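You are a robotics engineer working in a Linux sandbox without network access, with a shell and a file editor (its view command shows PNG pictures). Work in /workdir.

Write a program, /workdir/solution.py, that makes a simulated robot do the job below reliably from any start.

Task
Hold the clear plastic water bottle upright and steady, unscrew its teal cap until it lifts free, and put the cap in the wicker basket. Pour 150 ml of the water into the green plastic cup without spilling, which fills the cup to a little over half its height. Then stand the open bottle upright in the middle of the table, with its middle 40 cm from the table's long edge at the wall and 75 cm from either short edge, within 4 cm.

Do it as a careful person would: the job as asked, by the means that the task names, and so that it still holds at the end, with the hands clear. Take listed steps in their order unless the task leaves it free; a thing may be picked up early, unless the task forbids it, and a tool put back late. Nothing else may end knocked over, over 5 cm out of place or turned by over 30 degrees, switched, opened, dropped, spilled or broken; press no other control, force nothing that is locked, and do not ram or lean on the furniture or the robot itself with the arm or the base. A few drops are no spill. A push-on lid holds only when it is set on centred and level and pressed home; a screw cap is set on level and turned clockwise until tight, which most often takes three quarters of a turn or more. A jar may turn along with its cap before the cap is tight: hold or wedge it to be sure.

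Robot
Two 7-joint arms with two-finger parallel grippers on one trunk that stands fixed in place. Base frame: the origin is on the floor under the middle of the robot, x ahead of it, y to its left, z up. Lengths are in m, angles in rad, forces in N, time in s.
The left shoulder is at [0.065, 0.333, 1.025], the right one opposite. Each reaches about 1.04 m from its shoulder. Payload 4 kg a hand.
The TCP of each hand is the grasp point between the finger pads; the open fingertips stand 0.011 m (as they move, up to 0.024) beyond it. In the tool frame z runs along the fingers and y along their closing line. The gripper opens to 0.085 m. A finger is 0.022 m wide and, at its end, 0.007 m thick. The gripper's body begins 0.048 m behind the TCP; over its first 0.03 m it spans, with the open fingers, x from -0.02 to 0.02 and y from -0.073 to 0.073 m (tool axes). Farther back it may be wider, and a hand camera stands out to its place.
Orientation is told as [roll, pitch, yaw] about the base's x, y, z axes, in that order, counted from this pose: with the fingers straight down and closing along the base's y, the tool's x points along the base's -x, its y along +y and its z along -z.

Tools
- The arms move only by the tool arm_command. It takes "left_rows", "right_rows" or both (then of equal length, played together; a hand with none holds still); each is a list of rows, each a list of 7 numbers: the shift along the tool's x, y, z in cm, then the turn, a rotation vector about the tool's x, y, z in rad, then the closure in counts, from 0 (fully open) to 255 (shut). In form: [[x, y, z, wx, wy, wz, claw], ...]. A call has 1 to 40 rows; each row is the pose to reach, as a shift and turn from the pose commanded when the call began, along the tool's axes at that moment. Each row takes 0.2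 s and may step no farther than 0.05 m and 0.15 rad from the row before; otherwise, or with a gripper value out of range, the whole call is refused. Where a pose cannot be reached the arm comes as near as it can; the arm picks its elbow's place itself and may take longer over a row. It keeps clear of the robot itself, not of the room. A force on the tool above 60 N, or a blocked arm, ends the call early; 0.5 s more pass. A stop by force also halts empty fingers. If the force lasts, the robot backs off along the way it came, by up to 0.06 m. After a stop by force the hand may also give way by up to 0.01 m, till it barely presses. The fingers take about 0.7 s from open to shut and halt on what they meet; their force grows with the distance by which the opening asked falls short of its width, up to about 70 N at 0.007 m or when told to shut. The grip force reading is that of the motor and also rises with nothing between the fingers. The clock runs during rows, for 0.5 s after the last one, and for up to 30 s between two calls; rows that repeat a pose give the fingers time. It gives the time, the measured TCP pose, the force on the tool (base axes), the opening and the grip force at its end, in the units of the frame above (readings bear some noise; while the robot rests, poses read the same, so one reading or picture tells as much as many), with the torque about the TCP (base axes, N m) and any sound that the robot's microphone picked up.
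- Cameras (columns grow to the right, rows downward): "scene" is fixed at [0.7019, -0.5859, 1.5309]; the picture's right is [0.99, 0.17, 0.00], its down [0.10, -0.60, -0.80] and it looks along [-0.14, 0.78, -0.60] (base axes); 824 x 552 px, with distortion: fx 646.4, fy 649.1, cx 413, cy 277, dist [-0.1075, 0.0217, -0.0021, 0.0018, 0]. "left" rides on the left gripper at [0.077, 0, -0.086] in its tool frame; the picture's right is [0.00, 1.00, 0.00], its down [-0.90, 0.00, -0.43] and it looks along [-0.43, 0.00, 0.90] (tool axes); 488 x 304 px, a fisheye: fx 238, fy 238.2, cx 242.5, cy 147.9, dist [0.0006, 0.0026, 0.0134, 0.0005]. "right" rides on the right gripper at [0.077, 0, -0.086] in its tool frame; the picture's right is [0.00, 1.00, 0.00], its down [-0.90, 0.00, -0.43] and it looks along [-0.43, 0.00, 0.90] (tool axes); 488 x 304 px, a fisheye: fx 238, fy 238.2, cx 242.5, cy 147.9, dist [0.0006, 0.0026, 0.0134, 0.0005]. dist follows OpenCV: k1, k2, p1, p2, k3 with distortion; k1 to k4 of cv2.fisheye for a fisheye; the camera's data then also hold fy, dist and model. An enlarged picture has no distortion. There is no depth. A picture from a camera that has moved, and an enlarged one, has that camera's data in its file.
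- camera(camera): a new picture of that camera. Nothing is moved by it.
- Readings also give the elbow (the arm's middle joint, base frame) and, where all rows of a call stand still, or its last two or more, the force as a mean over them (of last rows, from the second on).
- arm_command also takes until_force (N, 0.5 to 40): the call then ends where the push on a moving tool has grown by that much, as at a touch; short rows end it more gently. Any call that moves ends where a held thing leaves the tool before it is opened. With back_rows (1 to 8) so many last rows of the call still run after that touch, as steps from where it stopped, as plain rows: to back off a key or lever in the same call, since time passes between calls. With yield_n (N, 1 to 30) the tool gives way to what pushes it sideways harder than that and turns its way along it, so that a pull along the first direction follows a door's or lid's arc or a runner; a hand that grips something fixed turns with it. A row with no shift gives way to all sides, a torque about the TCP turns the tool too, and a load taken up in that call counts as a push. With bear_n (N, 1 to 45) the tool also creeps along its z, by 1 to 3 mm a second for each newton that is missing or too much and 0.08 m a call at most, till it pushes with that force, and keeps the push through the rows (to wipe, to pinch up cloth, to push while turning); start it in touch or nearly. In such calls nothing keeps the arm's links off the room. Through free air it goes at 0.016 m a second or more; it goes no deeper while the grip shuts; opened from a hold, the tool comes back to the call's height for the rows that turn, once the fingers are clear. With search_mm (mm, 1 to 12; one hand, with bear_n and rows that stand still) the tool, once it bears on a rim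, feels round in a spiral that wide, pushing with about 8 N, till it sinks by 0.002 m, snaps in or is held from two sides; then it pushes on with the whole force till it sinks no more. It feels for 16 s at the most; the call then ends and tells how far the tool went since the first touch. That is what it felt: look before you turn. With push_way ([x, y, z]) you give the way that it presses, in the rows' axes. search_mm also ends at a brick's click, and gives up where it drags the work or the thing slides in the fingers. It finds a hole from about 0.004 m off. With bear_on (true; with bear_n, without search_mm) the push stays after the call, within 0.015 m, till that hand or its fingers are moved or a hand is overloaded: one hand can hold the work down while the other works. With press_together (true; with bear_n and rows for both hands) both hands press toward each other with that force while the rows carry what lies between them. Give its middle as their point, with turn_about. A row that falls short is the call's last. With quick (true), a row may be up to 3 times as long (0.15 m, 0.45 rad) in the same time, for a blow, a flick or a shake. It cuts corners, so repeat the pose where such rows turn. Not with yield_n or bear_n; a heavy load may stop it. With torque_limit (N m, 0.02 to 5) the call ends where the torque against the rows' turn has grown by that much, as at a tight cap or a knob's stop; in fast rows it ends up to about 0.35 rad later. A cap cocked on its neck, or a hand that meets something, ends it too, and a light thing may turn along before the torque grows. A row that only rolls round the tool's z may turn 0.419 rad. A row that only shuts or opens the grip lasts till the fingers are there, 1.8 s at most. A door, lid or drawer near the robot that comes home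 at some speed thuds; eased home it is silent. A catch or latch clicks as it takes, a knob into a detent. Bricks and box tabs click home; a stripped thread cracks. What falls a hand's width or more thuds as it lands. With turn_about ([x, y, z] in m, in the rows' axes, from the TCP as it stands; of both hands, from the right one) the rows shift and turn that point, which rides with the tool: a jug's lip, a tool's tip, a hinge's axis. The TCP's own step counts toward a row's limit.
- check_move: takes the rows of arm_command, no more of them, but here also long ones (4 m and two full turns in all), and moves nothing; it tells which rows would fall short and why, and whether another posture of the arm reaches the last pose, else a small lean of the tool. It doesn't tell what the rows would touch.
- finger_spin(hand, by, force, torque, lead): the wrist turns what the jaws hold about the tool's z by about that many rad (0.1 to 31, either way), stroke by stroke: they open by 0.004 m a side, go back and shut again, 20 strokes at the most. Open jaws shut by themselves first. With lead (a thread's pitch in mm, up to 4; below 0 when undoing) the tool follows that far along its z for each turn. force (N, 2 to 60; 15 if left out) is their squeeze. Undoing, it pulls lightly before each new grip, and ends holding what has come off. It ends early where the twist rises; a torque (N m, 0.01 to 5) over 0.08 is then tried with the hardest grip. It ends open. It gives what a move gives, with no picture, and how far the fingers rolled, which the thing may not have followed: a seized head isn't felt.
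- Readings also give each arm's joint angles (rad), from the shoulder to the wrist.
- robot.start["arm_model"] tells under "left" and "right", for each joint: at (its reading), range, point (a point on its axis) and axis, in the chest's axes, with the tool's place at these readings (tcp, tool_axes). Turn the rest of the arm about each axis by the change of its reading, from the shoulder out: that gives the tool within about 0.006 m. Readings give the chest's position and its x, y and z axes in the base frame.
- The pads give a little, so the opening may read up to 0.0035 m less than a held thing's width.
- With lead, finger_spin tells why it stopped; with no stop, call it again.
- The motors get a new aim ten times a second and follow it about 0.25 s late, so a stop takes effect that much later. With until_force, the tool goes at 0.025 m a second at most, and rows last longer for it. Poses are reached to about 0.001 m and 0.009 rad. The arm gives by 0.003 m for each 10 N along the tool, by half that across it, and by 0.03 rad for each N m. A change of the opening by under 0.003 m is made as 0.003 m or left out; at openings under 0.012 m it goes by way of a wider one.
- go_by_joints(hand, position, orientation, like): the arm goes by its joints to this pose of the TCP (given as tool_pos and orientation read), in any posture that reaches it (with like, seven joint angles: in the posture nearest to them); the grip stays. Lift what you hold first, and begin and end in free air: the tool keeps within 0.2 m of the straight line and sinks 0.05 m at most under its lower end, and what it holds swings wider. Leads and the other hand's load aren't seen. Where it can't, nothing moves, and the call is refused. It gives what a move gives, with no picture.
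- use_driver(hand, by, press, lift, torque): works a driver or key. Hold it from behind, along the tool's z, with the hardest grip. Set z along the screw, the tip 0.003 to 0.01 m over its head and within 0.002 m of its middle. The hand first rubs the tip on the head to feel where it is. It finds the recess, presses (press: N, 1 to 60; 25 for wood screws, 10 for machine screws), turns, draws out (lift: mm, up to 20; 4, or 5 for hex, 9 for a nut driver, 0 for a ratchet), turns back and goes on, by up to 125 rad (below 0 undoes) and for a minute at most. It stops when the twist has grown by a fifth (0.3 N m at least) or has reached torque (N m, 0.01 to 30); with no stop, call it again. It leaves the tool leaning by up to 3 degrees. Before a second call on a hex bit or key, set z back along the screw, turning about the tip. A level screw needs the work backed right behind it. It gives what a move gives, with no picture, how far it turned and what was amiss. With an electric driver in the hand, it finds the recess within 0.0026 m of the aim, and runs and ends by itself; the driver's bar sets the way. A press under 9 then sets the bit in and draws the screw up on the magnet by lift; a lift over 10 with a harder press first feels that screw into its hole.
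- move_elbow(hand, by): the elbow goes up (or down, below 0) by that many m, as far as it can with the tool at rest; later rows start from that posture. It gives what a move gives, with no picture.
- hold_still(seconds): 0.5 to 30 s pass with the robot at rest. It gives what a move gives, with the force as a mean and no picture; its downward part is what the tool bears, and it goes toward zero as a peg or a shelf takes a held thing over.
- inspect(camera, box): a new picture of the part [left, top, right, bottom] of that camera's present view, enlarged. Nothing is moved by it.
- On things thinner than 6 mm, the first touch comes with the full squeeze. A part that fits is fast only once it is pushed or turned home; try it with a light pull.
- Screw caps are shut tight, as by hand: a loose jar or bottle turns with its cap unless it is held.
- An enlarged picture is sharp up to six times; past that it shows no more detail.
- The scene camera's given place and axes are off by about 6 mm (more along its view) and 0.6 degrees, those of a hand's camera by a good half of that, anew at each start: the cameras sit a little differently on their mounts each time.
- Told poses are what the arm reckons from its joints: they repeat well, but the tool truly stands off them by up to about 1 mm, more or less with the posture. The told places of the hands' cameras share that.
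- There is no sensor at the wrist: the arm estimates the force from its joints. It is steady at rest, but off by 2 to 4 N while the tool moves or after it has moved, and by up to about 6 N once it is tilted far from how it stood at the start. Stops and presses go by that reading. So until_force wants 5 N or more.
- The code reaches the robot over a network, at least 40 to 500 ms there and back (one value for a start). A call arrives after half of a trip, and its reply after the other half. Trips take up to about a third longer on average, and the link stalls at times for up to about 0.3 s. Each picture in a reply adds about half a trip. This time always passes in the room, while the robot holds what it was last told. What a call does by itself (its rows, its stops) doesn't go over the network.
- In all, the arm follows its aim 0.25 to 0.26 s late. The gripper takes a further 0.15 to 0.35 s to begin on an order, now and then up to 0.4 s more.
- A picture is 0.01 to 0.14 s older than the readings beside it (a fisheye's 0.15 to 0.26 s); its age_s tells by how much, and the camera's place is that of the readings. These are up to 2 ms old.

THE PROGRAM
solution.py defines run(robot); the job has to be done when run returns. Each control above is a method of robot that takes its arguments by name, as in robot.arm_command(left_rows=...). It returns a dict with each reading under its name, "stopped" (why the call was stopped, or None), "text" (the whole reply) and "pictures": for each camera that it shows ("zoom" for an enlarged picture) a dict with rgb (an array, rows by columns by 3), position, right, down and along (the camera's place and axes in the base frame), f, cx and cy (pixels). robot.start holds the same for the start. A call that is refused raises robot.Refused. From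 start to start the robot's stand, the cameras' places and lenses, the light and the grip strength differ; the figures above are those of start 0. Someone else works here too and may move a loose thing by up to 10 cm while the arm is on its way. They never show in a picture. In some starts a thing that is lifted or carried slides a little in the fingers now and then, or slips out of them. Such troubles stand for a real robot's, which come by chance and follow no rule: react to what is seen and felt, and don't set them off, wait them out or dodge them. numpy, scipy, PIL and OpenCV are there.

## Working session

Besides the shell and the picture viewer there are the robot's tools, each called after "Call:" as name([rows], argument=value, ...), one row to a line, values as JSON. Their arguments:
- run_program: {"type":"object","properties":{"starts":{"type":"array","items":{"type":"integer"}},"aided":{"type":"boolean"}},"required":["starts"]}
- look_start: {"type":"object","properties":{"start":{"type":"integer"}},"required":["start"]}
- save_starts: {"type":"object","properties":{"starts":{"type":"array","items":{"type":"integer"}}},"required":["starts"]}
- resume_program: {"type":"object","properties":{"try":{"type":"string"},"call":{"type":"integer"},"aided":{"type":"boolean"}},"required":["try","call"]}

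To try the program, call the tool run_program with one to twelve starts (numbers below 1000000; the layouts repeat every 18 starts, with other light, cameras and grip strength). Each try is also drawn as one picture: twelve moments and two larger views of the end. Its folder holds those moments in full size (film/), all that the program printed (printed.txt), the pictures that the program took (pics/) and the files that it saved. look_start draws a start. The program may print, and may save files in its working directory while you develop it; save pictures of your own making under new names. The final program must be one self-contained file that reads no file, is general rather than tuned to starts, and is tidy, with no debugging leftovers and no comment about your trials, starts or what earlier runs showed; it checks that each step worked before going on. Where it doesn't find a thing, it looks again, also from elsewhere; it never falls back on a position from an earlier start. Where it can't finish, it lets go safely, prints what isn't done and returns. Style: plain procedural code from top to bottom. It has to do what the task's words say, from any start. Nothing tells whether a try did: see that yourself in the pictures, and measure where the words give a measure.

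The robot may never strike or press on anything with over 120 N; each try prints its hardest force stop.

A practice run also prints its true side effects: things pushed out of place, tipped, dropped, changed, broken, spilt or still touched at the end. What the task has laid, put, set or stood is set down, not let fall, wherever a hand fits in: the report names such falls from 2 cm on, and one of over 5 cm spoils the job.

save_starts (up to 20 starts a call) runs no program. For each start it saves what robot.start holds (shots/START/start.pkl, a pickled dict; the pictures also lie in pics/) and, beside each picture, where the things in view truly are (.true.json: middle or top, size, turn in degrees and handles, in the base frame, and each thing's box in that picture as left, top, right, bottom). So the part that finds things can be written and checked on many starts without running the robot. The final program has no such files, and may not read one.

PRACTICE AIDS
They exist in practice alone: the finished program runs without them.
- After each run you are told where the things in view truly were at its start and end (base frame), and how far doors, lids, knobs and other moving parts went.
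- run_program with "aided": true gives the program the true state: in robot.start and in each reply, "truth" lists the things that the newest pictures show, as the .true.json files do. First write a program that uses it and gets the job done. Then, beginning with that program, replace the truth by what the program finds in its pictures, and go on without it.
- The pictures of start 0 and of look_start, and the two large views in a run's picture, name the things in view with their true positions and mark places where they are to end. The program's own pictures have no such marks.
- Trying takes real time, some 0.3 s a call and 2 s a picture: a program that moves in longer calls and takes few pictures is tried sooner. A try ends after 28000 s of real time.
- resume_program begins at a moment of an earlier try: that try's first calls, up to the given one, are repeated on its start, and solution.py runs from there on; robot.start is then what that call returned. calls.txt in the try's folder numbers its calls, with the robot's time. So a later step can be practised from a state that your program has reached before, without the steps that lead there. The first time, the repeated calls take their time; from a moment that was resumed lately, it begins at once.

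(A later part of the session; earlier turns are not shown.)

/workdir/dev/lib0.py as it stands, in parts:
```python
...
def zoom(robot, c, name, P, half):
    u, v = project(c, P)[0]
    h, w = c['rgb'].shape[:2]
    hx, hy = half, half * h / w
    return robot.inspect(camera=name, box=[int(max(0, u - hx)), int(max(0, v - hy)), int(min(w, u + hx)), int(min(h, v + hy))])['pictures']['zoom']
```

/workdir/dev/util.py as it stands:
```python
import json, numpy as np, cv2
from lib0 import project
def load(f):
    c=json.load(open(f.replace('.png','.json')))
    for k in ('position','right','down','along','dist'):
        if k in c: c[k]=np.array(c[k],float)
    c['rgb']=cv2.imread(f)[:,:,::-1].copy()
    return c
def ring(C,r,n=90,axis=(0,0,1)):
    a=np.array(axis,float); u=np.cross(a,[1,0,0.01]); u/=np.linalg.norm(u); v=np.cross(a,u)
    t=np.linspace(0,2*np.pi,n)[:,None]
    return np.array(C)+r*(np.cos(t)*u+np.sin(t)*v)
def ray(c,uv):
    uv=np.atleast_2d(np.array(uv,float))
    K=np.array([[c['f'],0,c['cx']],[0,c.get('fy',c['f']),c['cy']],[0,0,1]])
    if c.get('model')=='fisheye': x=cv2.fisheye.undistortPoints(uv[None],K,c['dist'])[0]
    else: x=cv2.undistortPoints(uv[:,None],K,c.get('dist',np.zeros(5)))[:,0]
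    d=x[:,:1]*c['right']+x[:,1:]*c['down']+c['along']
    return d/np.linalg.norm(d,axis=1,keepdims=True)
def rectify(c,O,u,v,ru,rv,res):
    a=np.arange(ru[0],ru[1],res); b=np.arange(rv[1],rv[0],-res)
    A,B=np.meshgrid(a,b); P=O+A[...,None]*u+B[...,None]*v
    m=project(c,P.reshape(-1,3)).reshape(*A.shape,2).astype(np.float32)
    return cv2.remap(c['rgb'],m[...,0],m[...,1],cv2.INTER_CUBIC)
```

View /tmp/m.png

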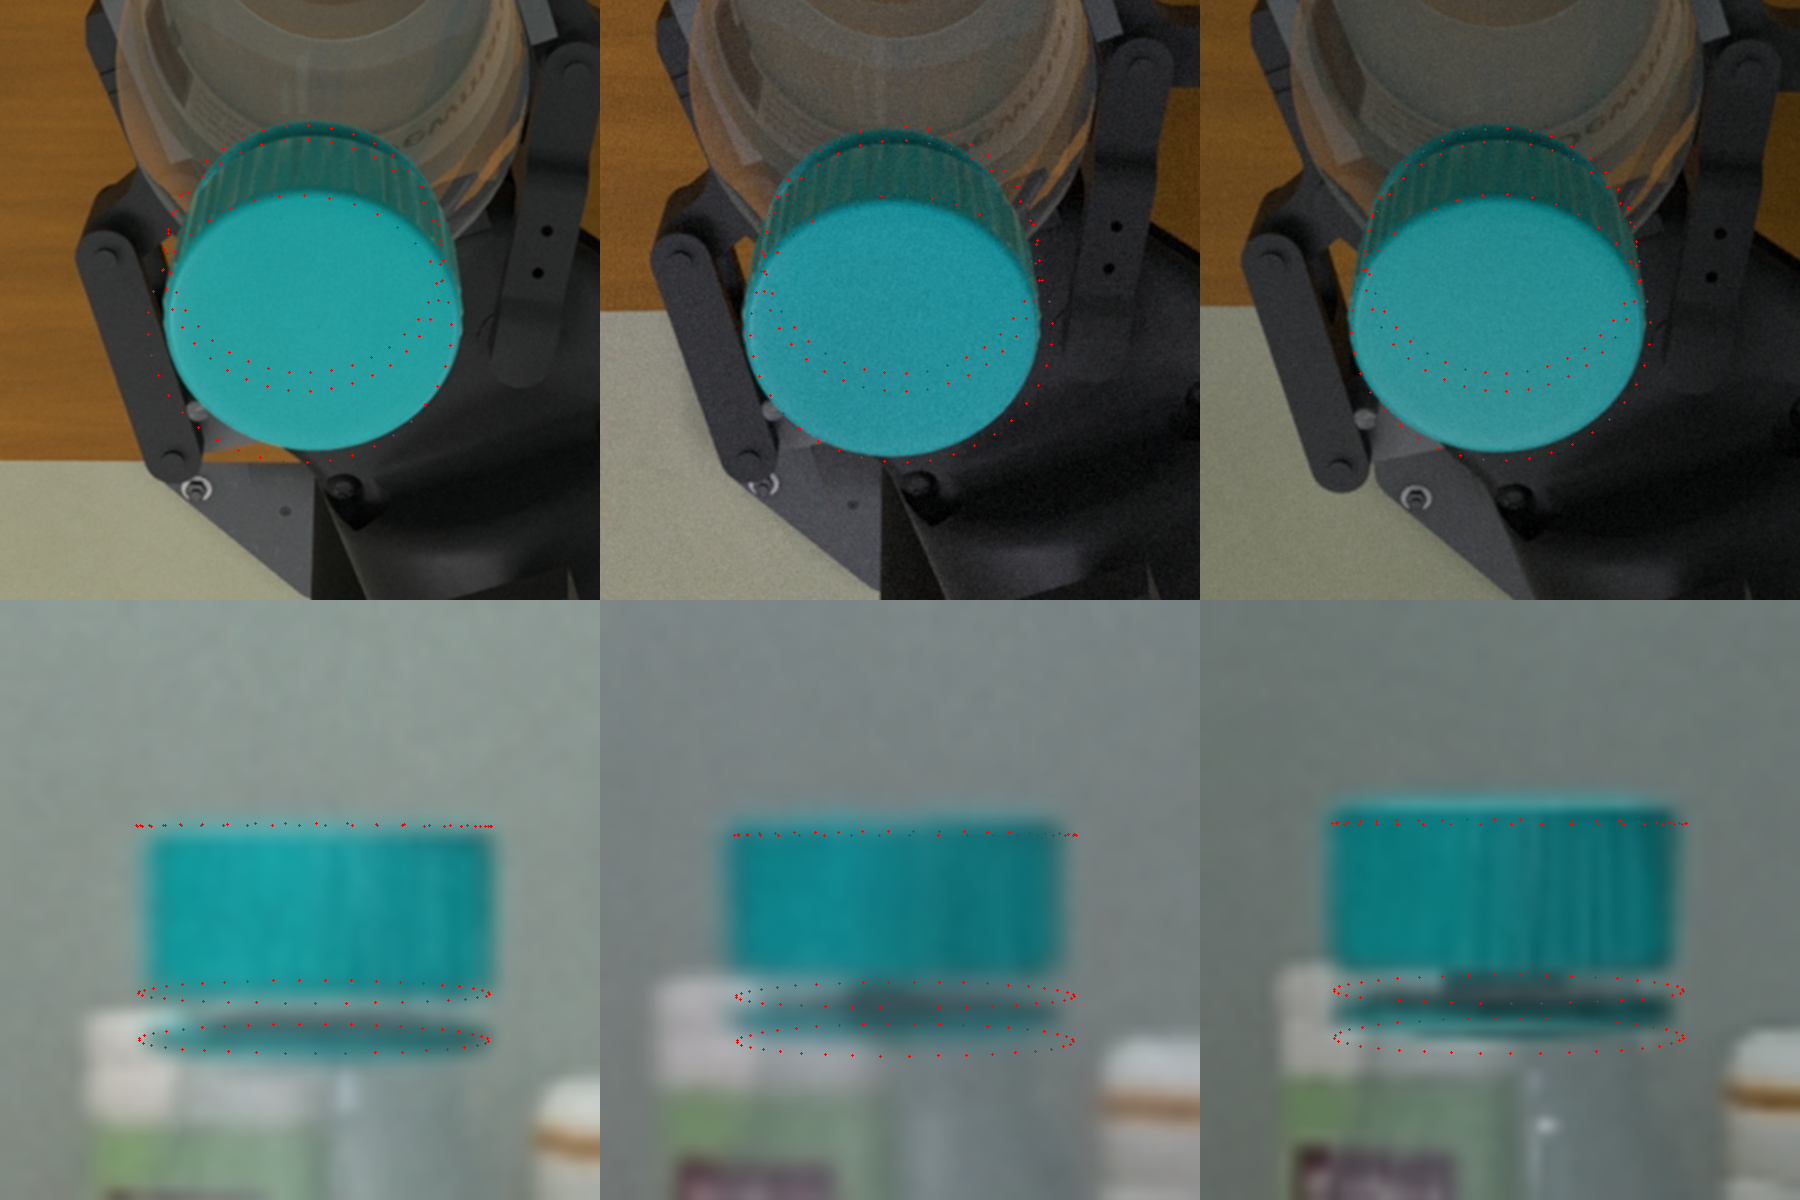

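```bash
mkdir -p /workdir/src; cd /workdir/src; cat > a_head.py <<'EOF'
"""Open the water bottle, put its cap in the basket, pour 150 ml into the cup, stand the bottle mid-table.

The right hand holds the bottle from the side. The left hand surveys the table, unscrews the cap
and then watches the water line in the cup. Lengths are in m and places in the base frame; the
place of a standing thing is the middle of its foot.
"""
import warnings

import cv2
import numpy as np
from scipy.ndimage import map_coordinates
from scipy.optimize import least_squares
from scipy.spatial.transform import Rotation

UP = np.array([0.0, 0.0, 1.0])
FINGERS_DOWN = np.diag([-1.0, 1.0, -1.0])
CAMERA_AT, CAMERA_PITCH = np.array([0.077, 0.0, -0.086]), 0.4457

TABLE_LENGTH, TABLE_DEPTH = 1.5, 0.8
BOTTLE_RADIUS, BANDS = 0.034, ((0.071, 0.080), (0.117, 0.128))
RING_HEIGHT, RING_RADIUS, MOUTH_HEIGHT, MOUTH_RADIUS = 0.2165, 0.015, 0.233, 0.0135
CAP_TOP, CAP_RADIUS = 0.236, 0.016
CUP_HEIGHT, RIM_RADIUS, CUP_INNER_RADIUS, CUP_TAPER, CUP_DEPTH = 0.0995, 0.0361, 0.0352, 0.088, 0.0965
BASKET_HALF, BASKET_HEIGHT = np.array([0.17, 0.11]), 0.11

state = {}


class Stuck(Exception):
    """A step cannot be finished."""


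# ---------------------------------------------------------------- geometry

def unit(v):
    return v / np.linalg.norm(v, axis=-1, keepdims=True)


def heading(angle):
    """Level unit vectors at these angles from the base's x."""
    return np.stack([np.cos(angle), np.sin(angle), np.zeros_like(angle)], -1)


def turned(axis, angle):
    return Rotation.from_rotvec(axis * angle).as_matrix()


def frame(z, x):
    """Axes with this z, and their x as near to the given one as can be."""
    z = unit(np.array(z, float))
    x = unit(x - z * np.dot(x, z))
    return np.c_[x, np.cross(z, x), z]


def grid(*ranges):
    return np.stack(np.meshgrid(*ranges, indexing='ij'), -1).reshape(-1, len(ranges))


def apart(a, b):
    """Level distance."""
    return np.linalg.norm((a - b)[..., :2], axis=-1)


def tool_pose(hand):
    reading = state['reading']
    axes = Rotation.from_euler('xyz', reading[hand + '_orientation']).as_matrix() @ FINGERS_DOWN
    return np.array(reading[hand + '_tool_pos']), axes


def viewing_pose(eye, target, top):
    """Tool pose that puts its camera at eye, looking at target, with the picture's top towards top."""
    axes = frame(target - eye, top) @ turned(np.array([0.0, 1.0, 0.0]), CAMERA_PITCH)
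    return eye - axes @ CAMERA_AT, axes


EOF
cat > b_see.py <<'EOF'
# ---------------------------------------------------------------- finding things in pictures

def pixels(pic, points):
    v = (points - pic['position']) @ np.array([pic['right'], pic['down'], pic['along']]).T
    depth = np.maximum(v[..., 2], 1e-3)
    x, y = v[..., 0] / depth, v[..., 1] / depth
    if pic.get('model') == 'fisheye':
        r = np.hypot(x, y) + 1e-9
        angle = np.arctan(r)
        scale = angle * np.polyval([*pic['dist'][::-1], 1], angle ** 2) / r
        x, y = x * scale, y * scale
    elif pic.get('dist') is not None:
        k1, k2, p1, p2, k3 = pic['dist']
        r2 = np.minimum(x * x + y * y, 2.0)
        scale = np.polyval([k3, k2, k1, 1], r2)
        x, y = (x * scale + 2 * p1 * x * y + p2 * (r2 + 2 * x * x),
                y * scale + 2 * p2 * x * y + p1 * (r2 + 2 * y * y))
    return np.stack([pic['f'] * x + pic['cx'], pic.get('fy', pic['f']) * y + pic['cy']], -1)


def sample(pic, image, points):
    """The image's values where these points show; 0 outside the picture."""
    uv = pixels(pic, points)
    return map_coordinates(image, [uv[..., 1], uv[..., 0]], order=1)


def smooth(pic, sigma=0.7):
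    return cv2.GaussianBlur(pic['rgb'].astype(np.float32), (0, 0), sigma)


def colour(pic, name):
    """How much each pixel has the named colour, from 0 to 1."""
    hues, saturations, darkest = {'teal': ((168, 202), (0.45, 1.2), 30), 'green': ((75, 155), (0.33, 1.2), 4),
                                  'wood': ((22, 52), (0.64, 1.2), 35), 'wicker': ((18, 55), (0.3, 0.64), 12)}[name]
    hue, saturation, value = cv2.split(cv2.cvtColor(smooth(pic), cv2.COLOR_RGB2HSV))
    margins = [(hue - hues[0]) / 12, (hues[1] - hue) / 12, (saturation - saturations[0]) / 0.12,
               (saturations[1] - saturation) / 0.12, (value - darkest) / darkest]
    return np.clip(np.min(margins, 0) + 0.5, 0, 1)


def tealness(pic):
    red, green, blue = cv2.split(smooth(pic))
    return np.maximum(np.minimum(green, blue) - red, 0) / 60


def fit_edges(pic, image, points, normals, axes, steps):
    """The shift along axes that lays the points on edges where the image falls off along their normals."""
    shift = np.zeros(3)
    offsets = grid(*[np.arange(-5, 6)] * len(axes)) @ np.array(axes)
    for step in steps:
        shifts = shift + step * offsets
        at, across = points + shifts[:, None], normals * max(step, 0.0006)
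        score = np.clip(sample(pic, image, at - across) - sample(pic, image, at + across), -0.5, 0.5).mean(1)
        shift = shifts[score.argmax()]
    return shift, score.max()


def sight_axes(pic, point):
    """Two axes across the line of sight and a longer one along it, where a picture tells least."""
    return frame(point - pic['position'], np.array(pic['right'])).T * [[1], [1], [2.5]]


def mount_error(pic, hand):
    """How far a hand's camera sits off its told place (tool axes), from the edges of the open finger pads."""
    edges = [([-8, 42.5, 10.5], [8, 42.5, 10.5], [0, 0.7, -0.7]), ([-10.6, 42.7, -24], [-10.6, 42.7, 7], [0.7, 0.7, 0]),
             ([11, 43.8, -24], [11, 43.8, 9], [0, -1, 0]), ([11, 49.3, -24], [11, 49.3, -3], [0, 1, 0]),
             ([11, 45, -26.4], [11, 49, -26.4], [0, 0, -1]), ([-11, 42.5, -25.9], [-11, 44, -25.9], [0, 0, 1])]
    points = np.concatenate([np.linspace(a, b, 8) for a, b, _ in edges]) / 1000
    normals = np.repeat([n for _, _, n in edges], 8, 0)
    points, normals = (np.r_[v, v * [1, -1, 1]] for v in (points, normals))
    tcp, axes = tool_pose(hand)
    shift, score = fit_edges(pic, np.log(smooth(pic).max(2) + 10), tcp + points @ axes.T, normals @ axes.T,
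                             axes.T * [[1], [1], [1.4]], (0.0018, 0.0006, 0.0002))
    return -axes.T @ shift if score > 0.3 else None


def find_table(pic):
    """The middle of the table top, from its outline in a hand's picture and its known length."""
    mask = cv2.morphologyEx((colour(pic, 'wood') > 0.5).astype(np.uint8), cv2.MORPH_OPEN, np.ones((3, 3)))
    outlines = cv2.findContours(mask, cv2.RETR_EXTERNAL, cv2.CHAIN_APPROX_NONE)[0]
    if not outlines:
        return None
    lens = np.array([[pic['f'], 0, pic['cx']], [0, pic['fy'], pic['cy']], [0, 0, 1]])
    outline = max(outlines, key=cv2.contourArea).astype(float)
    xy = cv2.fisheye.undistortPoints(outline, lens, np.array(pic['dist'], float))[:, 0]
    rays = np.c_[xy, np.ones(len(xy))] @ np.array([pic['right'], pic['down'], pic['along']])
    middle, sides, _ = cv2.minAreaRect((rays[:, :2] / -rays[:, 2:]).astype(np.float32))
    height = TABLE_LENGTH / max(sides)
    if abs(min(sides) * height - TABLE_DEPTH) > 0.04:
        return None
    return pic['position'] + height * np.array([*middle, -1])


def places(near, step):
    """Places on the table to try: round near, or all over it."""
    middle, half = (state['table'], (TABLE_DEPTH / 2, TABLE_LENGTH / 2)) if near is None else (near, (0.13, 0.13))
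    return middle + grid(*[np.arange(-h, h, step) for h in half], [0.0])


def find_round_thing(pic, name, parts, near, least):
    """Where an upright round thing stands. Each part is a weight and marks as (to the camera, aside, up)."""
    feet = places(near, 0.005)
    front = unit((pic['position'] - feet) * [1, 1, 0])
    axes = np.stack([front, np.cross(UP, front), np.broadcast_to(UP, front.shape)], 1)
    image = colour(pic, name)
    score = sum(weight * sample(pic, image, feet[:, None] + marks @ axes).mean(1) for weight, marks in parts)
    return feet[score.argmax()] if score.max() > least else None


def arc(radius, height, degrees, count):
    return radius * heading(np.radians(np.linspace(-degrees, degrees, count))) + height * UP


def find_bottle(pic, near=None):
    """The bottle, by its label's two teal bands and the cap, if that shows."""
    low, high = np.mean(BANDS, 1)
    parts = [(0.35, arc(BOTTLE_RADIUS, low, 60, 5)), (0.35, arc(BOTTLE_RADIUS, high, 60, 5)),
             (-0.7, arc(BOTTLE_RADIUS, (low + high) / 2, 50, 5)), (-0.5, arc(BOTTLE_RADIUS, low - 0.02, 50, 3)),
             (-0.5, grid([0], [-0.043, 0.043], [low, high])),
             (0.3, grid([0], [-0.009, 0, 0.009], [CAP_TOP - 0.006])),
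             (-0.3, grid([0], [-0.026, 0.026], [CAP_TOP - 0.006]))]
    return find_round_thing(pic, 'teal', parts, near, 0.45)


def find_cup(pic, near=None):
    parts = [(0.5, arc(0.03, CUP_HEIGHT, 150, 6)), (0.5, np.r_[arc(0.025, 0.01, 70, 3), arc(0.028, 0.05, 80, 3)]),
             (-1.0, np.r_[-arc(0.045, -CUP_HEIGHT, 90, 5), arc(0.041, 0, 70, 3), arc(0.043, 0.05, 90, 2)])]
    return find_round_thing(pic, 'green', parts, near, 0.6)


def find_basket(pic, near=None):
    """The basket's place and the angle of its long side."""
    image = cv2.blur(colour(pic, 'wicker'), (5, 5))
    outline = np.array([p for p in grid(np.linspace(-1, 1, 5), np.linspace(-1, 1, 3)) if abs(p).max() == 1])
    inside, foot, outside = (np.c_[outline * (BASKET_HALF + margin), np.full(len(outline), height)] for margin, height
                             in ((-0.012, BASKET_HEIGHT), (-0.035, 0.01), (0.02, BASKET_HEIGHT)))
    feet, best = places(near, 0.012), (0.45, None)
    for angle in np.radians(np.arange(-90, 90, 10)):
        score = sum(weight * sample(pic, image, feet[:, None] + marks @ turned(UP, angle).T).mean(1)
                    for weight, marks in ((0.5, inside), (0.5, foot), (-0.6, outside)))
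        if score.max() > best[0]:
            best = score.max(), np.r_[feet[score.argmax()], angle]
    return best[1]


def fit_label(pic, foot):
    """The upright bottle's foot, exactly, from a close view of the label's bands."""
    facing = frame(UP, pic['position'] - foot)
    points, normals = [], []
    for low, high in BANDS:
        ends = arc(BOTTLE_RADIUS, 0, np.degrees(np.arccos(BOTTLE_RADIUS / apart(pic['position'], foot))), 2)
        points += [arc(BOTTLE_RADIUS, low, 65, 9), arc(BOTTLE_RADIUS, high, 65, 9)]
        normals += [np.tile(-UP, (9, 1)), np.tile(UP, (9, 1))]
        points += [ends + height * UP for height in np.linspace(low + 0.002, high - 0.002, 4)]
        normals += [unit(ends)] * 4
    shift, score = fit_edges(pic, tealness(pic), foot + np.concatenate(points) @ facing.T,
                             np.concatenate(normals) @ facing.T, sight_axes(pic, foot + 0.1 * UP),
                             (0.003, 0.001, 0.0003))
    return foot + shift, score


def fit_cap(pic, top):
    """The middle of the cap's bright top face, seen from above."""
    rim = arc(CAP_RADIUS, 0, 175, 36)
    shift, score = fit_edges(pic, tealness(pic), top + rim, unit(rim), sight_axes(pic, top), (0.003, 0.001, 0.0003))
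    return top + shift, score


def fit_rim(pic, rim):
    """The middle of the cup's rim, from its bright crest; the crest's size gives the distance."""
    image, out = smooth(pic)[..., 1], heading(np.linspace(0, 2 * np.pi, 120, endpoint=False))
    design = np.c_[out[:, :2], np.ones(len(out))]
    for reach in (0.009, 0.005, 0.003, 0.003):
        offsets = np.arange(-reach, reach, 0.0001)
        values = sample(pic, image, rim + out[:, None] * (RIM_RADIUS + offsets)[:, None])
        crest = np.minimum(values[:, 10:-10] - values[:, :-20], values[:, 10:-10] - values[:, 20:])
        found = offsets[10:-10][crest.argmax(1)]
        fit = least_squares(lambda x: design @ x - found, np.zeros(3), loss='cauchy', f_scale=0.0004)
        dx, dy, wider = fit.x
        rim = pic['position'] + (rim + [dx, dy, 0] - pic['position']) * RIM_RADIUS / (RIM_RADIUS + wider)
    return rim, np.mean(abs(fit.fun) < 0.0005)


EOF
cd ../dev; cat > t1.py <<'EOF'
import pickle, json, time, sys, glob
exec(open('../src/a_head.py').read()+open('../src/b_see.py').read())
from util import load
np.set_printoptions(precision=1, suppress=True, linewidth=200)
def E(a,b): return None if a is None else (1000*(a[:3]-b))
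for s in range(20):
    S=pickle.load(open(f'../shots/{s}/start.pkl','rb')); state['reading']=S
    T={t['name']:t for t in json.load(open(f'../shots/{s}/pics/000_scene.true.json'))['things']}
    state['table']=np.array(T['wooden table']['top']); tb=state['table']
    c=S['pictures']['scene']; t=time.time()
    print(s,E(mount_error(S['pictures']['left'],'left'),0),E(mount_error(S['pictures']['right'],'right'),0),'scene',E(find_bottle(c),tb+[-.18,-.03,0]),E(find_cup(c),tb+[-.18,-.23,0]),E(find_basket(c),tb+[-.2,.25,0]),round(time.time()-t,1))
for s in (1,2,3):
    D=f'../runs/011_start{s}/'
    S = pickle.load(open(f'../shots/{s}/start.pkl', 'rb')); state['reading']=S
    dl={h:mount_error(S['pictures'][h],h) for h in ('left','right')}
    def get(tag,h):
        d=pickle.load(open(D+f'p_{tag}.pkl','rb')); state['reading']=d['last']; c=d['pic']; c['position']=c['position']+tool_pose(h)[1]@dl[h]
        T=d['truth']; f=lambda n,dz:np.array(T[n]['centre'])-[0,0,dz]
        return c,np.array(T['table']['top']),f('water bottle',.1165),f('plastic cup',.05),f('wicker basket',.055) if 'wicker basket' in T else None,f('bottle cap',-.008)
    c,tb,B,C,K,cap=get('survey','left'); state['table']=find_table(c)
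    print(s,'table',E(state['table'],tb),E(find_bottle(c),B),E(find_cup(c),C),E(find_basket(c),K),find_basket(c))
    for tag in ('ready','pre0','near0','at0','gripped','carried','end'):
        c,tb,B,C,K,cap=get(tag,'right'); b=find_bottle(c,B+.02*heading(1.)); b2,sc=fit_label(c,B+.004 if b is None else b)
        print('  ',tag,E(b,B),E(b2,B),round(sc,2),E(find_cup(c,C),C))
    for tag in ('basket0','left','wait','view','tilted'):
        c,tb,B,C,K,cap=get(tag,'left'); print('  ',tag,E(find_basket(c,K),K),E(find_cup(c,C),C))
    zs=[load(f) for f in sorted(glob.glob(D+'pics/*zoom.png'))]
    c,tb,B,C,K,cap=get('hover','left'); zs[0]['position']=c['position']; p,sc=fit_cap(zs[0],cap+.006); print('   cap',E(p,cap),round(sc,2),E(fit_cap(c,cap+.006)[0],cap))
    c,tb,B,C,K,cap=get('view','left'); zs[1]['position']=c['position']; p,sc=fit_rim(zs[1],find_cup(c,C)+UP*CUP_HEIGHT); print('   rim',E(p,C+UP*CUP_HEIGHT),round(sc,2))
EOF
python3 t1.py
```

```text
0 [1.4 1.  0.3] [-4.2  0.6  2.5] scene [-5. -5.  0.] [ 0. -5.  0.] [-8. -4.  0.] 1.2
1 [ 2.4  4.  -1.1] [-1.6 -0.8  6.4] scene None [-5. 10.  0.] [ 4. -4.  0.] 1.0
2 [ 3.6  0.4 -1.4] [ 1.4 -3.2 -1.7] scene [-15.   0.   0.] [-15.   5.   0.] [-20.  -4.   0.] 1.2
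3 [ 2.2  0.8 -3.6] [2.6 0.8 6.2] scene None [0. 5. 0.] None 1.1
4 [-0.2 -1.4  0.6] [-1.4 -1.8  2.2] scene [-10. -15.   0.] [ -5. -10.   0.] [-20. -28.   0.] 1.0
5 [-2.  -1.4  3.6] [ 0.6  0.2 -1.4] scene [ 5. -5.  0.] [5. 0. 0.] [ 4. -4.  0.] 1.1
6 [-1.   3.2  0.8] [ 0.2  2.  -1.7] scene [-15.   0.   0.] [-10.   5.   0.] [-20. -16.   0.] 1.1
7 [ 2.2 -3.  -2.5] [-1.2 -2.8 -3.4] scene None [-15.   5.   0.] [-20.  -4.   0.] 1.1
8 [-2.8 -0.2  1.1] [-1.   1.6  4.5] scene [-5.  0.  0.] [-10.   5.   0.] [-8. -4.  0.] 1.1
9 [-1.2  3.8  1.7] [-1.6 -5.   2.2] scene [  0. -10.   0.] [ -5. -15.   0.] None 1.1
10 [-7.8 -0.8  1.1] [-0.2 -0.6  2.2] scene [ 5. -5.  0.] [  0. -10.   0.] None 1.1
11 [ 3.   1.  -1.7] [ 2.4 -1.4  0.3] scene None [-5.  0.  0.] [ -8. -16.   0.] 1.0
12 [0.  0.  2.5] [-1.8 -3.4  2.8] scene [0. 5. 0.] [0. 0. 0.] None 1.1
13 [-2.4  2.6  2.2] [1.  0.4 1.4] scene [ 0. -5.  0.] [0. 0. 0.] [  4. -16.   0.] 1.1
14 [2.4 1.2 3.6] [-2.6  0.8  9. ] scene [-5.  5.  0.] [-10.   5.   0.] None 1.1
15 [-6.  -1.4  4.8] [-4.   1.   7.6] scene [5. 5. 0.] [0. 5. 0.] None 1.2
16 [-3.2 -0.8  7. ] [ 2.6  4.4 -0.3] scene [-5. -5.  0.] [-5.  0.  0.] [ -8. -16.   0.] 1.2
17 [-6.4 -2.2  5. ] [-1.   0.2 -3.4] scene [-5. 10.  0.] [-5. 10.  0.] [ -8. -76.   0.] 1.2
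18 [-1.4  1.8 12.3] [ 4.   2.2 -1.1] scene [25. 10.  0.] [20. 10.  0.] [28. 20.  0.] 1.1
19 [-0.2  0.6 -0.8] [-3.2  1.2  7.6] scene [5. 5. 0.] [0. 0. 0.] None 1.1
1 table [-8.7  8.3  5. ] None [1.3 8.3 5. ] [-16.7   4.3   5. ] [0.6 0.4 0.8 0. ]
   ready [0.8 1.8 0. ] [ 2.9  2.3 -5.2] 0.06 [ 35. -10.   0.]
   pre0 [0.8 1.8 0. ] [ 7.5  2.6 -6.5] 0.2 [5. 0. 0.]
   near0 [0.8 1.8 0. ] [ 3.6  1.1 -2.6] 0.3 None
   at0 None [ 0.4 -1.   0.3] 0.17 None
   gripped None [ 3.6  0.4 -2.9] 0.16 None
   carried None [ 3.5 -0.4 -3.5] 0.16 None
   end [0.8 1.8 0. ] [ 4.8  1.8 -2.2] 0.26 None
   basket0 [-46.   2.   0.] None
   left [-58.   2.   0.] None
   wait [-34. -58.   0.] [5. 0. 0.]
   view None [5. 0. 0.]
   tilted None [5. 0. 0.]
   cap [ 3.  -1.1  3.1] 0.5 [ 7.5 -1.7 11.7]
   rim [-0.7 -0.2  0.4] 0.84
2 table [  4.  -22.1   0.6] None [14.  -7.1  0.6] [-4.  -2.1  0.6] [0.6 0.3 0.8 0. ]
   ready [0.8 1.8 0. ] [ 5.3  3.6 -4.7] 0.05 [10.  0.  0.]
   pre0 [0.8 1.8 0. ] [ 8.3  4.2 -4.9] 0.17 [ 5. -5.  0.]
   near0 [0.8 1.8 0. ] [ 4.6  3.6 -2.8] 0.28 None
   at0 None [ 0.3 -0.5  0.3] 0.16 None
   gripped None [ 4.2  1.9 -3.3] 0.13 None
   carried None [ 3.5  1.7 -4.4] 0.14 [10. -5.  0.]
   end [0.8 1.8 0. ] [ 5.9  4.  -2.5] 0.24 None
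   basket0 [-46.   2.   0.] None
   left [-46.   2.   0.] None
   wait [-34. -34.   0.] [  5. -10.   0.]
   view None [ 5. -5.  0.]
   tilted None [ 0. -5.  0.]
   cap [2.  1.1 3.4] 0.5 [2.4 1.5 3.5]
   rim [-1.3 -1.6  2.1] 0.83Traceback (most recent call last):
  File "/workdir/dev/t1.py", line 21, in <module>
    print(s,'table',E(state['table'],tb),E(find_bottle(c),B),E(find_cup(c),C),E(find_basket(c),K),find_basket(c))
                                                                              ~^^^^^^^^^^^^^^^^^^
  File "/workdir/dev/t1.py", line 5, in E
    def E(a,b): return None if a is None else (1000*(a[:3]-b))
                                                     ~~~~~^~
TypeError: unsupported operand type(s) for -: 'float' and 'NoneType'
```

```bash
cd /workdir/dev; cat > t2.py <<'EOF'
import pickle, json, time, sys, glob
exec(open('../src/a_head.py').read()+open('../src/b_see.py').read())
out=[]
s=2
D=f'../runs/011_start{s}/'
S = pickle.load(open(f'../shots/{s}/start.pkl', 'rb')); state['reading']=S
dl={h:mount_error(S['pictures'][h],h) for h in ('left','right')}
def get(tag,h):
    d=pickle.load(open(D+f'p_{tag}.pkl','rb')); state['reading']=d['last']; c=d['pic']; c['position']=c['position']+tool_pose(h)[1]@dl[h]
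    T=d['truth']; return c,np.array(T['water bottle']['centre'])-[0,0,.1165]
c,B=get('survey','left')
g=lambda m:np.repeat((255*np.clip(m,0,1)).astype(np.uint8)[...,None],3,2)
out.append(np.hstack([g(colour(c,n)) for n in ('teal','green','wood','wicker')]))
row=[];row2=[]
for tag,w in (('pre0',50),('near0',70),('gripped',95)):
    c,B=get(tag,'right'); u=pixels(c,B+.105*UP).astype(int); k=650/(2*w)
    im=cv2.resize(cv2.getRectSubPix(c['rgb'],(2*w,2*w),(u[0]-.5,u[1]-.5)),(650,650),interpolation=cv2.INTER_CUBIC)
    row2.append(cv2.resize(cv2.getRectSubPix(g(tealness(c)),(2*w,2*w),(u[0]-.5,u[1]-.5)),(650,650),interpolation=cv2.INTER_CUBIC))
    for z in np.ravel(BANDS):
        for q in ((pixels(c,B+arc(.034,z,180,60))-u+w+.5)*k).astype(int): cv2.circle(im,tuple(q),1,(255,0,0),-1)
    row.append(im)
out+= [np.pad(np.hstack(r),((0,0),(0,2),(0,0))) for r in (row,row2)]
cv2.imwrite('/tmp/m.png',np.vstack(out)[...,::-1])
EOF
python3 t2.py
```

```text
(no output)
```

View /tmp/m.png

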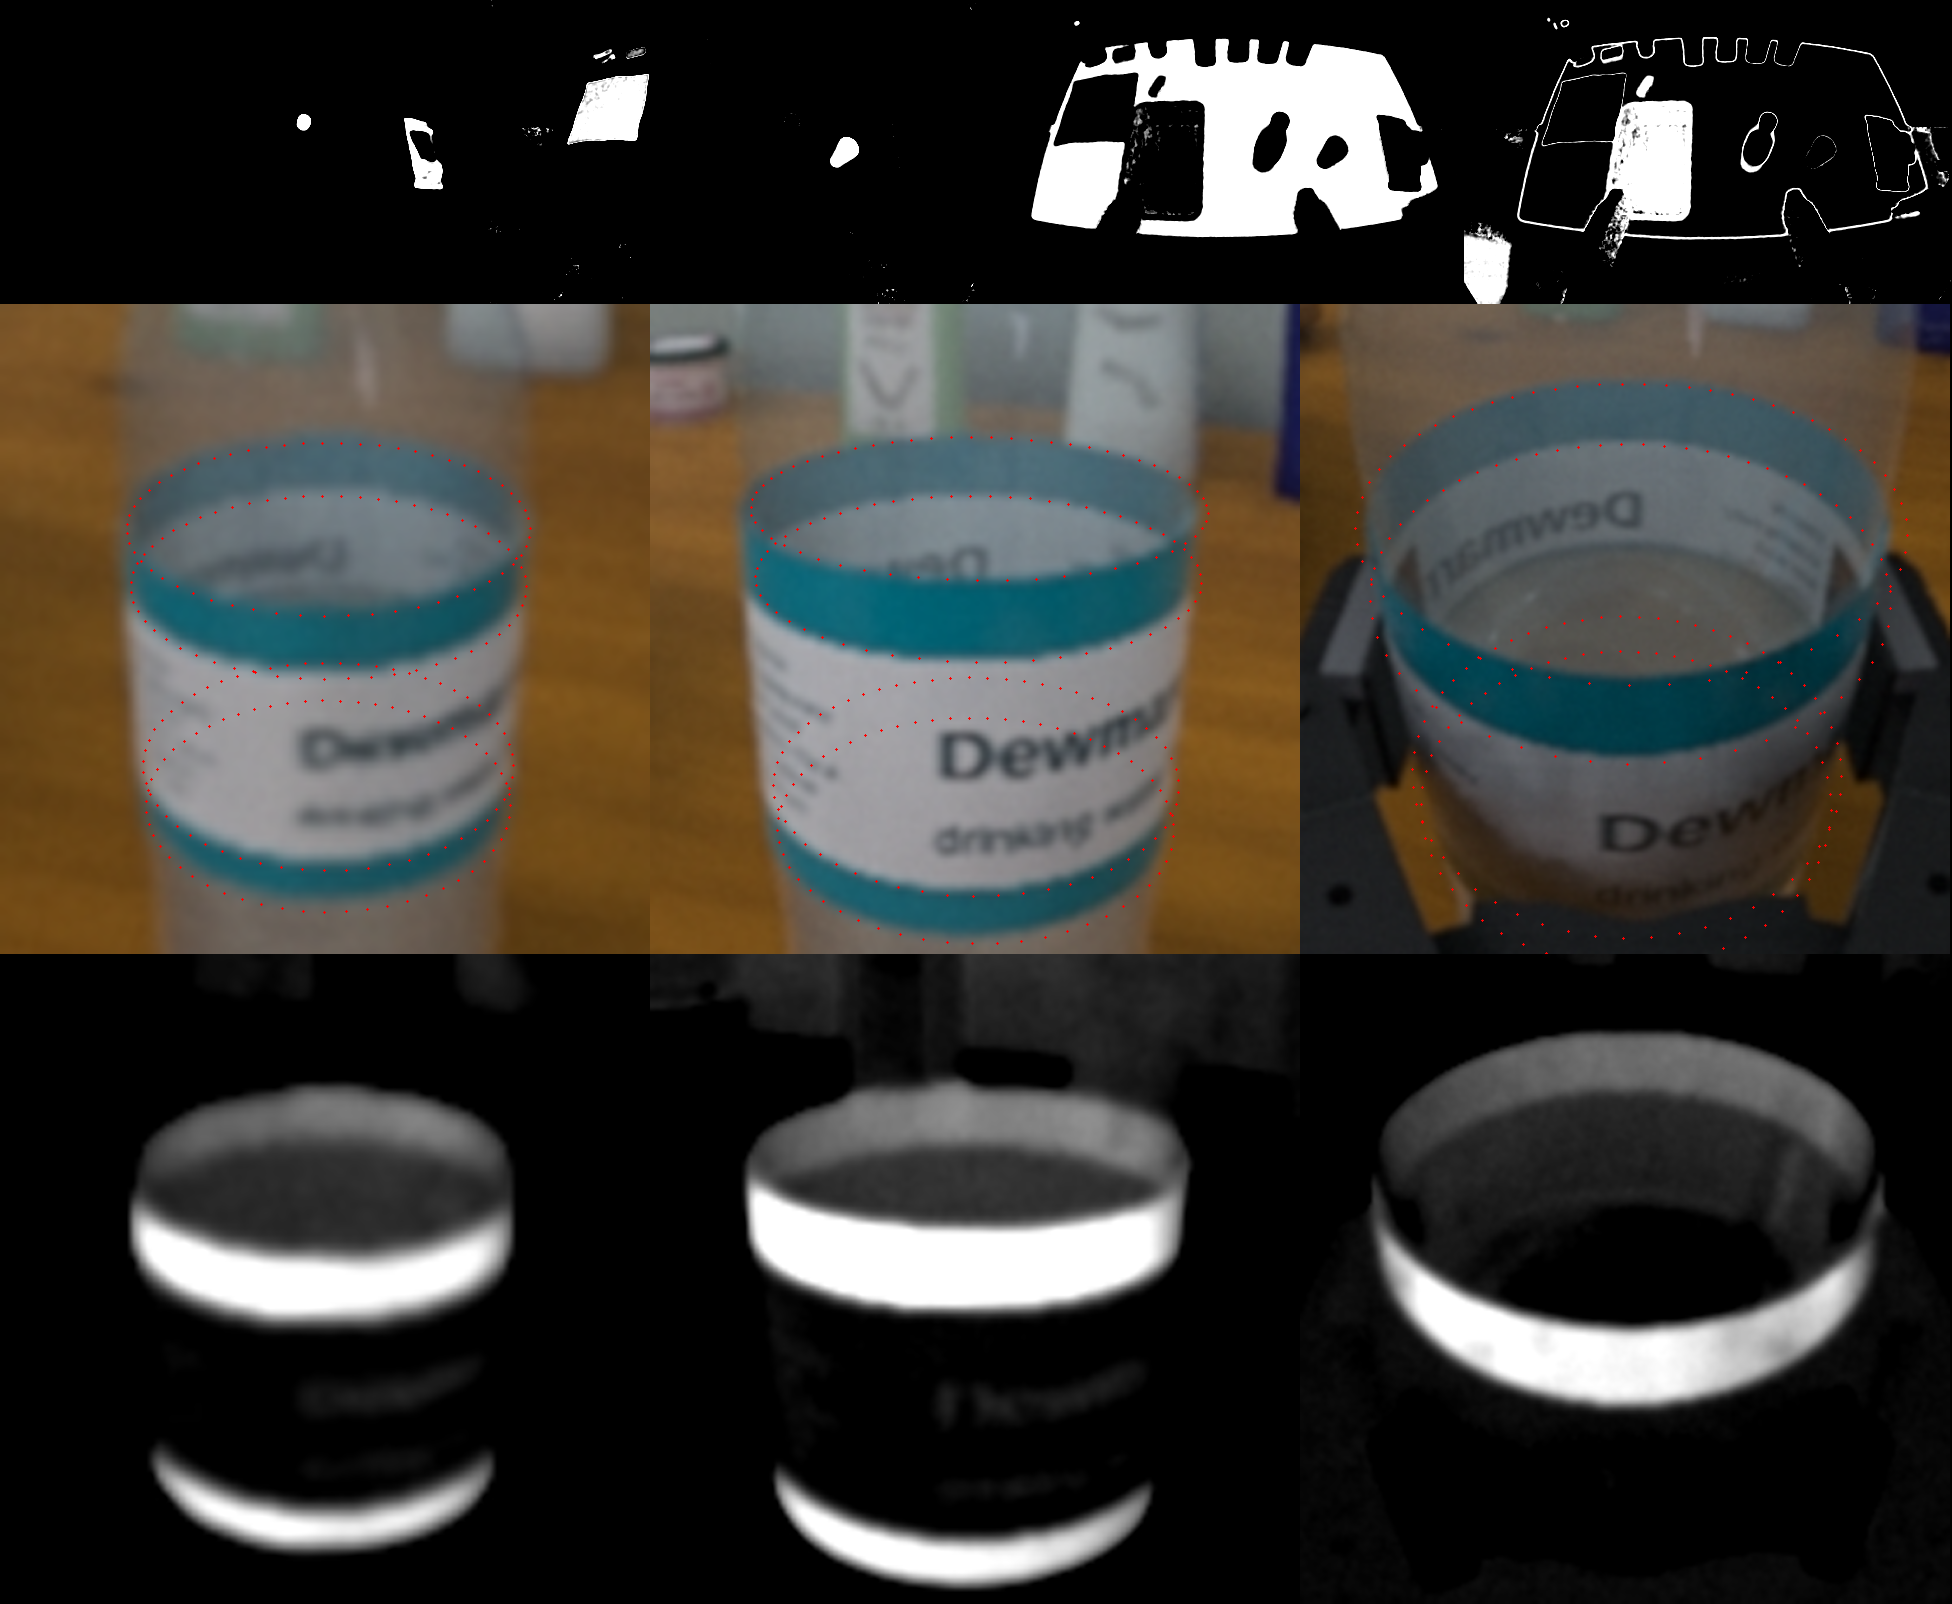

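```bash
cd /workdir/src; python3 - <<'EOF'
s=open('b_see.py').read()
s=s.replace("""    return np.maximum(np.minimum(green, blue) - red, 0) / 60""","""    return ((green + blue) / 2 - red) / 250""")
s=s.replace("""    outlines = cv2.findContours(mask, cv2.RETR_EXTERNAL, cv2.CHAIN_APPROX_NONE)[0]
""","""    outlines = [c for c in cv2.findContours(mask, cv2.RETR_EXTERNAL, cv2.CHAIN_APPROX_NONE)[0]
                if cv2.contourArea(c) > 300]
""")
s=s.replace("""    outline = max(outlines, key=cv2.contourArea).astype(float)
    xy = cv2.fisheye.undistortPoints(outline, lens,""","""    xy = cv2.fisheye.undistortPoints(np.concatenate(outlines).astype(float), lens,""")
a=s.index("def find_bottle"); b=s.index("def find_cup")
s=s[:a]+'''def find_cap(pic, near=None, height=CAP_TOP - 0.008):
    """The place under the cap, which is at this height over the table."""
    parts = [(1.0, arc(0.008, height, 144, 5)),
             (-1.0, np.r_[grid([0], [-0.026, 0.026], [height]), -arc(0.026, -height - 0.014, 70, 4),
                          arc(0.026, height - 0.018, 70, 4)])]
    return find_round_thing(pic, 'teal', parts, near, 0.85)


def find_bottle(pic, near=None):
    """The bottle by the two teal bands of its label; from afar or above, by its cap."""
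    low, high = np.mean(BANDS, 1)
    parts = [(0.5, arc(BOTTLE_RADIUS, low, 60, 5)), (0.5, arc(BOTTLE_RADIUS, high, 60, 5)),
             (-1.0, arc(BOTTLE_RADIUS, (low + high) / 2, 50, 5)), (-0.7, arc(BOTTLE_RADIUS, low - 0.02, 50, 3)),
             (-0.7, grid([0], [-0.043, 0.043], [low, high]))]
    foot = find_round_thing(pic, 'teal', parts, near, 0.6)
    return find_cap(pic, near) if foot is None and state['capped'] else foot


'''+s[b:]
s=s.replace("""        normals += [unit(ends)] * 4
""","""        normals += [unit(ends)] * 4
    points.append(-arc(BOTTLE_RADIUS, -BANDS[1][1], 65, 9))
    normals.append(np.tile(UP, (9, 1)))
""")
open('b_see.py','w').write(s)
s=open('a_head.py').read()
s=s.replace("0.034, ((0.071, 0.080), (0.117, 0.128))","0.0335, ((0.072, 0.081), (0.117, 0.128))").replace("0.236, 0.016","0.236, 0.0157")
open('a_head.py','w').write(s)
EOF
cd ../dev; sed -i "s/^def E(a,b): .*/def E(a,b): return None if a is None or b is None else (1000*(a[:3]-b))\nstate['capped']=True/" t1.py; python3 t1.py | cut -c1-150
```

```text
0 [1.4 1.  0.3] [-4.2  0.6  2.5] scene [-10. -15.   0.] [ 0. -5.  0.] [-8. -4.  0.] 1.4
1 [ 2.4  4.  -1.1] [-1.6 -0.8  6.4] scene [-10.  10.   0.] [-5. 10.  0.] [ 4. -4.  0.] 1.4
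2 [ 3.6  0.4 -1.4] [ 1.4 -3.2 -1.7] scene [-25.   5.   0.] [-15.   5.   0.] [-20.  -4.   0.] 1.3
3 [ 2.2  0.8 -3.6] [2.6 0.8 6.2] scene [-10.  -5.   0.] [0. 5. 0.] None 1.3
4 [-0.2 -1.4  0.6] [-1.4 -1.8  2.2] scene [-15. -20.   0.] [ -5. -10.   0.] [-20. -28.   0.] 1.3
5 [-2.  -1.4  3.6] [ 0.6  0.2 -1.4] scene [-5. 10.  0.] [5. 0. 0.] [ 4. -4.  0.] 1.3
6 [-1.   3.2  0.8] [ 0.2  2.  -1.7] scene [-20. -10.   0.] [-10.   5.   0.] [-20. -16.   0.] 1.3
7 [ 2.2 -3.  -2.5] [-1.2 -2.8 -3.4] scene [-20.   5.   0.] [-15.   5.   0.] [-20.  -4.   0.] 1.2
8 [-2.8 -0.2  1.1] [-1.   1.6  4.5] scene [-10.   5.   0.] [-10.   5.   0.] [-8. -4.  0.] 1.3
9 [-1.2  3.8  1.7] [-1.6 -5.   2.2] scene [-10. -20.   0.] [ -5. -15.   0.] None 1.1
10 [-7.8 -0.8  1.1] [-0.2 -0.6  2.2] scene [ -5. -10.   0.] [  0. -10.   0.] None 1.2
11 [ 3.   1.  -1.7] [ 2.4 -1.4  0.3] scene [-10. -15.   0.] [-5.  0.  0.] [ -8. -16.   0.] 1.3
12 [0.  0.  2.5] [-1.8 -3.4  2.8] scene [ -5. -10.   0.] [0. 0. 0.] None 1.2
13 [-2.4  2.6  2.2] [1.  0.4 1.4] scene [  0. -10.   0.] [0. 0. 0.] [  4. -16.   0.] 1.2
14 [2.4 1.2 3.6] [-2.6  0.8  9. ] scene [-10.  -5.   0.] [-10.   5.   0.] None 1.4
15 [-6.  -1.4  4.8] [-4.   1.   7.6] scene [-5. -5.  0.] [0. 5. 0.] None 1.3
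16 [-3.2 -0.8  7. ] [ 2.6  4.4 -0.3] scene [-10. -20.   0.] [-5.  0.  0.] [ -8. -16.   0.] 1.4
17 [-6.4 -2.2  5. ] [-1.   0.2 -3.4] scene [-5. -5.  0.] [-5. 10.  0.] [ -8. -76.   0.] 1.4
18 [-1.4  1.8 12.3] [ 4.   2.2 -1.1] scene [25. 10.  0.] [20. 10.  0.] [28. 20.  0.] 1.2
19 [-0.2  0.6 -0.8] [-3.2  1.2  7.6] scene [5. 5. 0.] [0. 0. 0.] None 1.2
1 table [-8.7  8.3  5. ] [-8.7  3.3  5.5] [1.3 8.3 5. ] [-16.7   4.3   5. ] [0.6 0.4 0.8 0. ]
   ready [-14.2  -8.2   0. ] [-6.6 -3.4  8.2] 0.03 [ 35. -10.   0.]
   pre0 [ 0.8 -3.2  0. ] [-3.3 -1.4  0.8] 0.07 [5. 0. 0.]
   near0 [ 0.8 -3.2  0. ] [-1.7 -1.2  0.5] 0.1 None
   at0 None [-0.9 -1.7  1.3] 0.07 None
   gripped None [ 1.2 -0.6  0.1] 0.06 None
   carried None [ 1.4 -1.2 -1.2] 0.06 None
   end [-4.2  1.8  0. ] [-0.6 -0.3 -0.3] 0.07 None
   basket0 [-46.   2.   0.] None
   left [-58.   2.   0.] None
   wait [-34. -58.   0.] [5. 0. 0.]
   view None [5. 0. 0.]
   tilted None [5. 0. 0.]
   cap [ 3.4 -1.5  3.7] 0.37 [ 4.6 -1.3  6.2]
   rim [-0.7 -0.2  0.4] 0.84
2 table [ -2.2 -10.5   9.2] [-7.2 -0.5  9.7] [ 7.8 -0.5  9.2] [ 1.8 -2.5  9.2] [0.7 0.3 0.8 0. ]
   ready [-14.2  -3.2   0. ] [-7.1 -3.2  9.3] 0.02 [10.  0.  0.]
   pre0 [0.8 1.8 0. ] [-2.9 -0.2  2.8] 0.05 [ 5. -5.  0.]
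   near0 [0.8 1.8 0. ] [-1.7  1.3  0.5] 0.09 None
   at0 None [-1.  -0.7  1.4] 0.07 None
   gripped None [ 1.3  0.9 -0.4] 0.04 None
   carried None [ 0.8  0.4 -1.2] 0.04 [10. -5.  0.]
   end [0.8 1.8 0. ] [-0.9  1.2  0.1] 0.06 None
   basket0 [-46.   2.   0.] None
   left [-46.   2.   0.] None
   wait [-34. -34.   0.] [  5. -10.   0.]
   view None [ 5. -5.  0.]
   tilted None [ 0. -5.  0.]
   cap [1.7 0.9 2.7] 0.34 [3.1 1.7 4.2]
   rim [-1.3 -1.6  2.1] 0.83
3 table [-4.4 14.   6.8] [-9.4  4.   7.3] [0.6 9.  6.8] None [0.6 0.4 0.8 0. ]
   ready [-9.2 -3.2  0. ] [-6.7 -2.9  9.5] 0.03 [10.  0.  0.]
   pre0 [0.8 1.8 0. ] [-3.4 -0.5  3.7] 0.06 [5. 0. 0.]
   near0 [0.8 1.8 0. ] [-0.8  0.1  1.4] 0.09 None
   at0 None [-0.6 -0.2  2.4] 0.07 None
   gripped None [0.6 0.3 1.3] 0.04 None
   carried None [-1.3 -1.8  3.6] 0.03 [10. -5.  0.]
   end [0.8 1.8 0. ] [-0.7  0.2  1.2] 0.07 None
   basket0 [-58.   2.   0.] None
   left [-58.   2.   0.] None
   wait [ -46. -118.    0.] [10.  5.  0.]
   view None [5. 0. 0.]
   tilted None [5. 0. 0.]
   cap [2.9 0.4 3.6] 0.31 [4.4 1.  5.7]
   rim [ 1.8  0.6 -0.3] 0.82
```

```bash
cd /workdir/dev; cat > t3.py <<'EOF'
exec(open('t2.py').read().split("c,B=get('survey'")[0])
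ims=[]
for s in (1,2):
  D=f'../runs/011_start{s}/'
  S = pickle.load(open(f'../shots/{s}/start.pkl', 'rb')); state['reading']=S
  dl={h:mount_error(S['pictures'][h],h) for h in ('left','right')}
  for tag in ('pre0','end'):
    c,B=get(tag,'right'); B=fit_label(c,B)[0]
    side=np.cross(UP,unit((B-c['position'])*[1,1,0]))
    P=B+grid(np.arange(.25,-.01,-.00025),np.arange(-.05,.05,.00025))@np.array([UP,-side])
    im=np.stack([sample(c,c['rgb'][...,k].astype(float),P) for k in range(3)],-1).reshape(-1,400,3)
    im=np.clip((im-30)*2,0,255).astype(np.uint8).copy()
    for z,r in zip([.233,.2165,.21,.19,.17,.155,.01],[.0135,.0165,.0155,.0235,.0305,.0335,.0335]):
        for sg in (-1,1): cv2.circle(im,(int(200+sg*r/.00025),int((.25-z)/.00025)),2,(255,0,0),-1)
    ims.append(im)
cv2.imwrite('/tmp/m.png',np.hstack(ims)[...,::-1])
EOF
python3 t3.py
```

```text
(no output)
```

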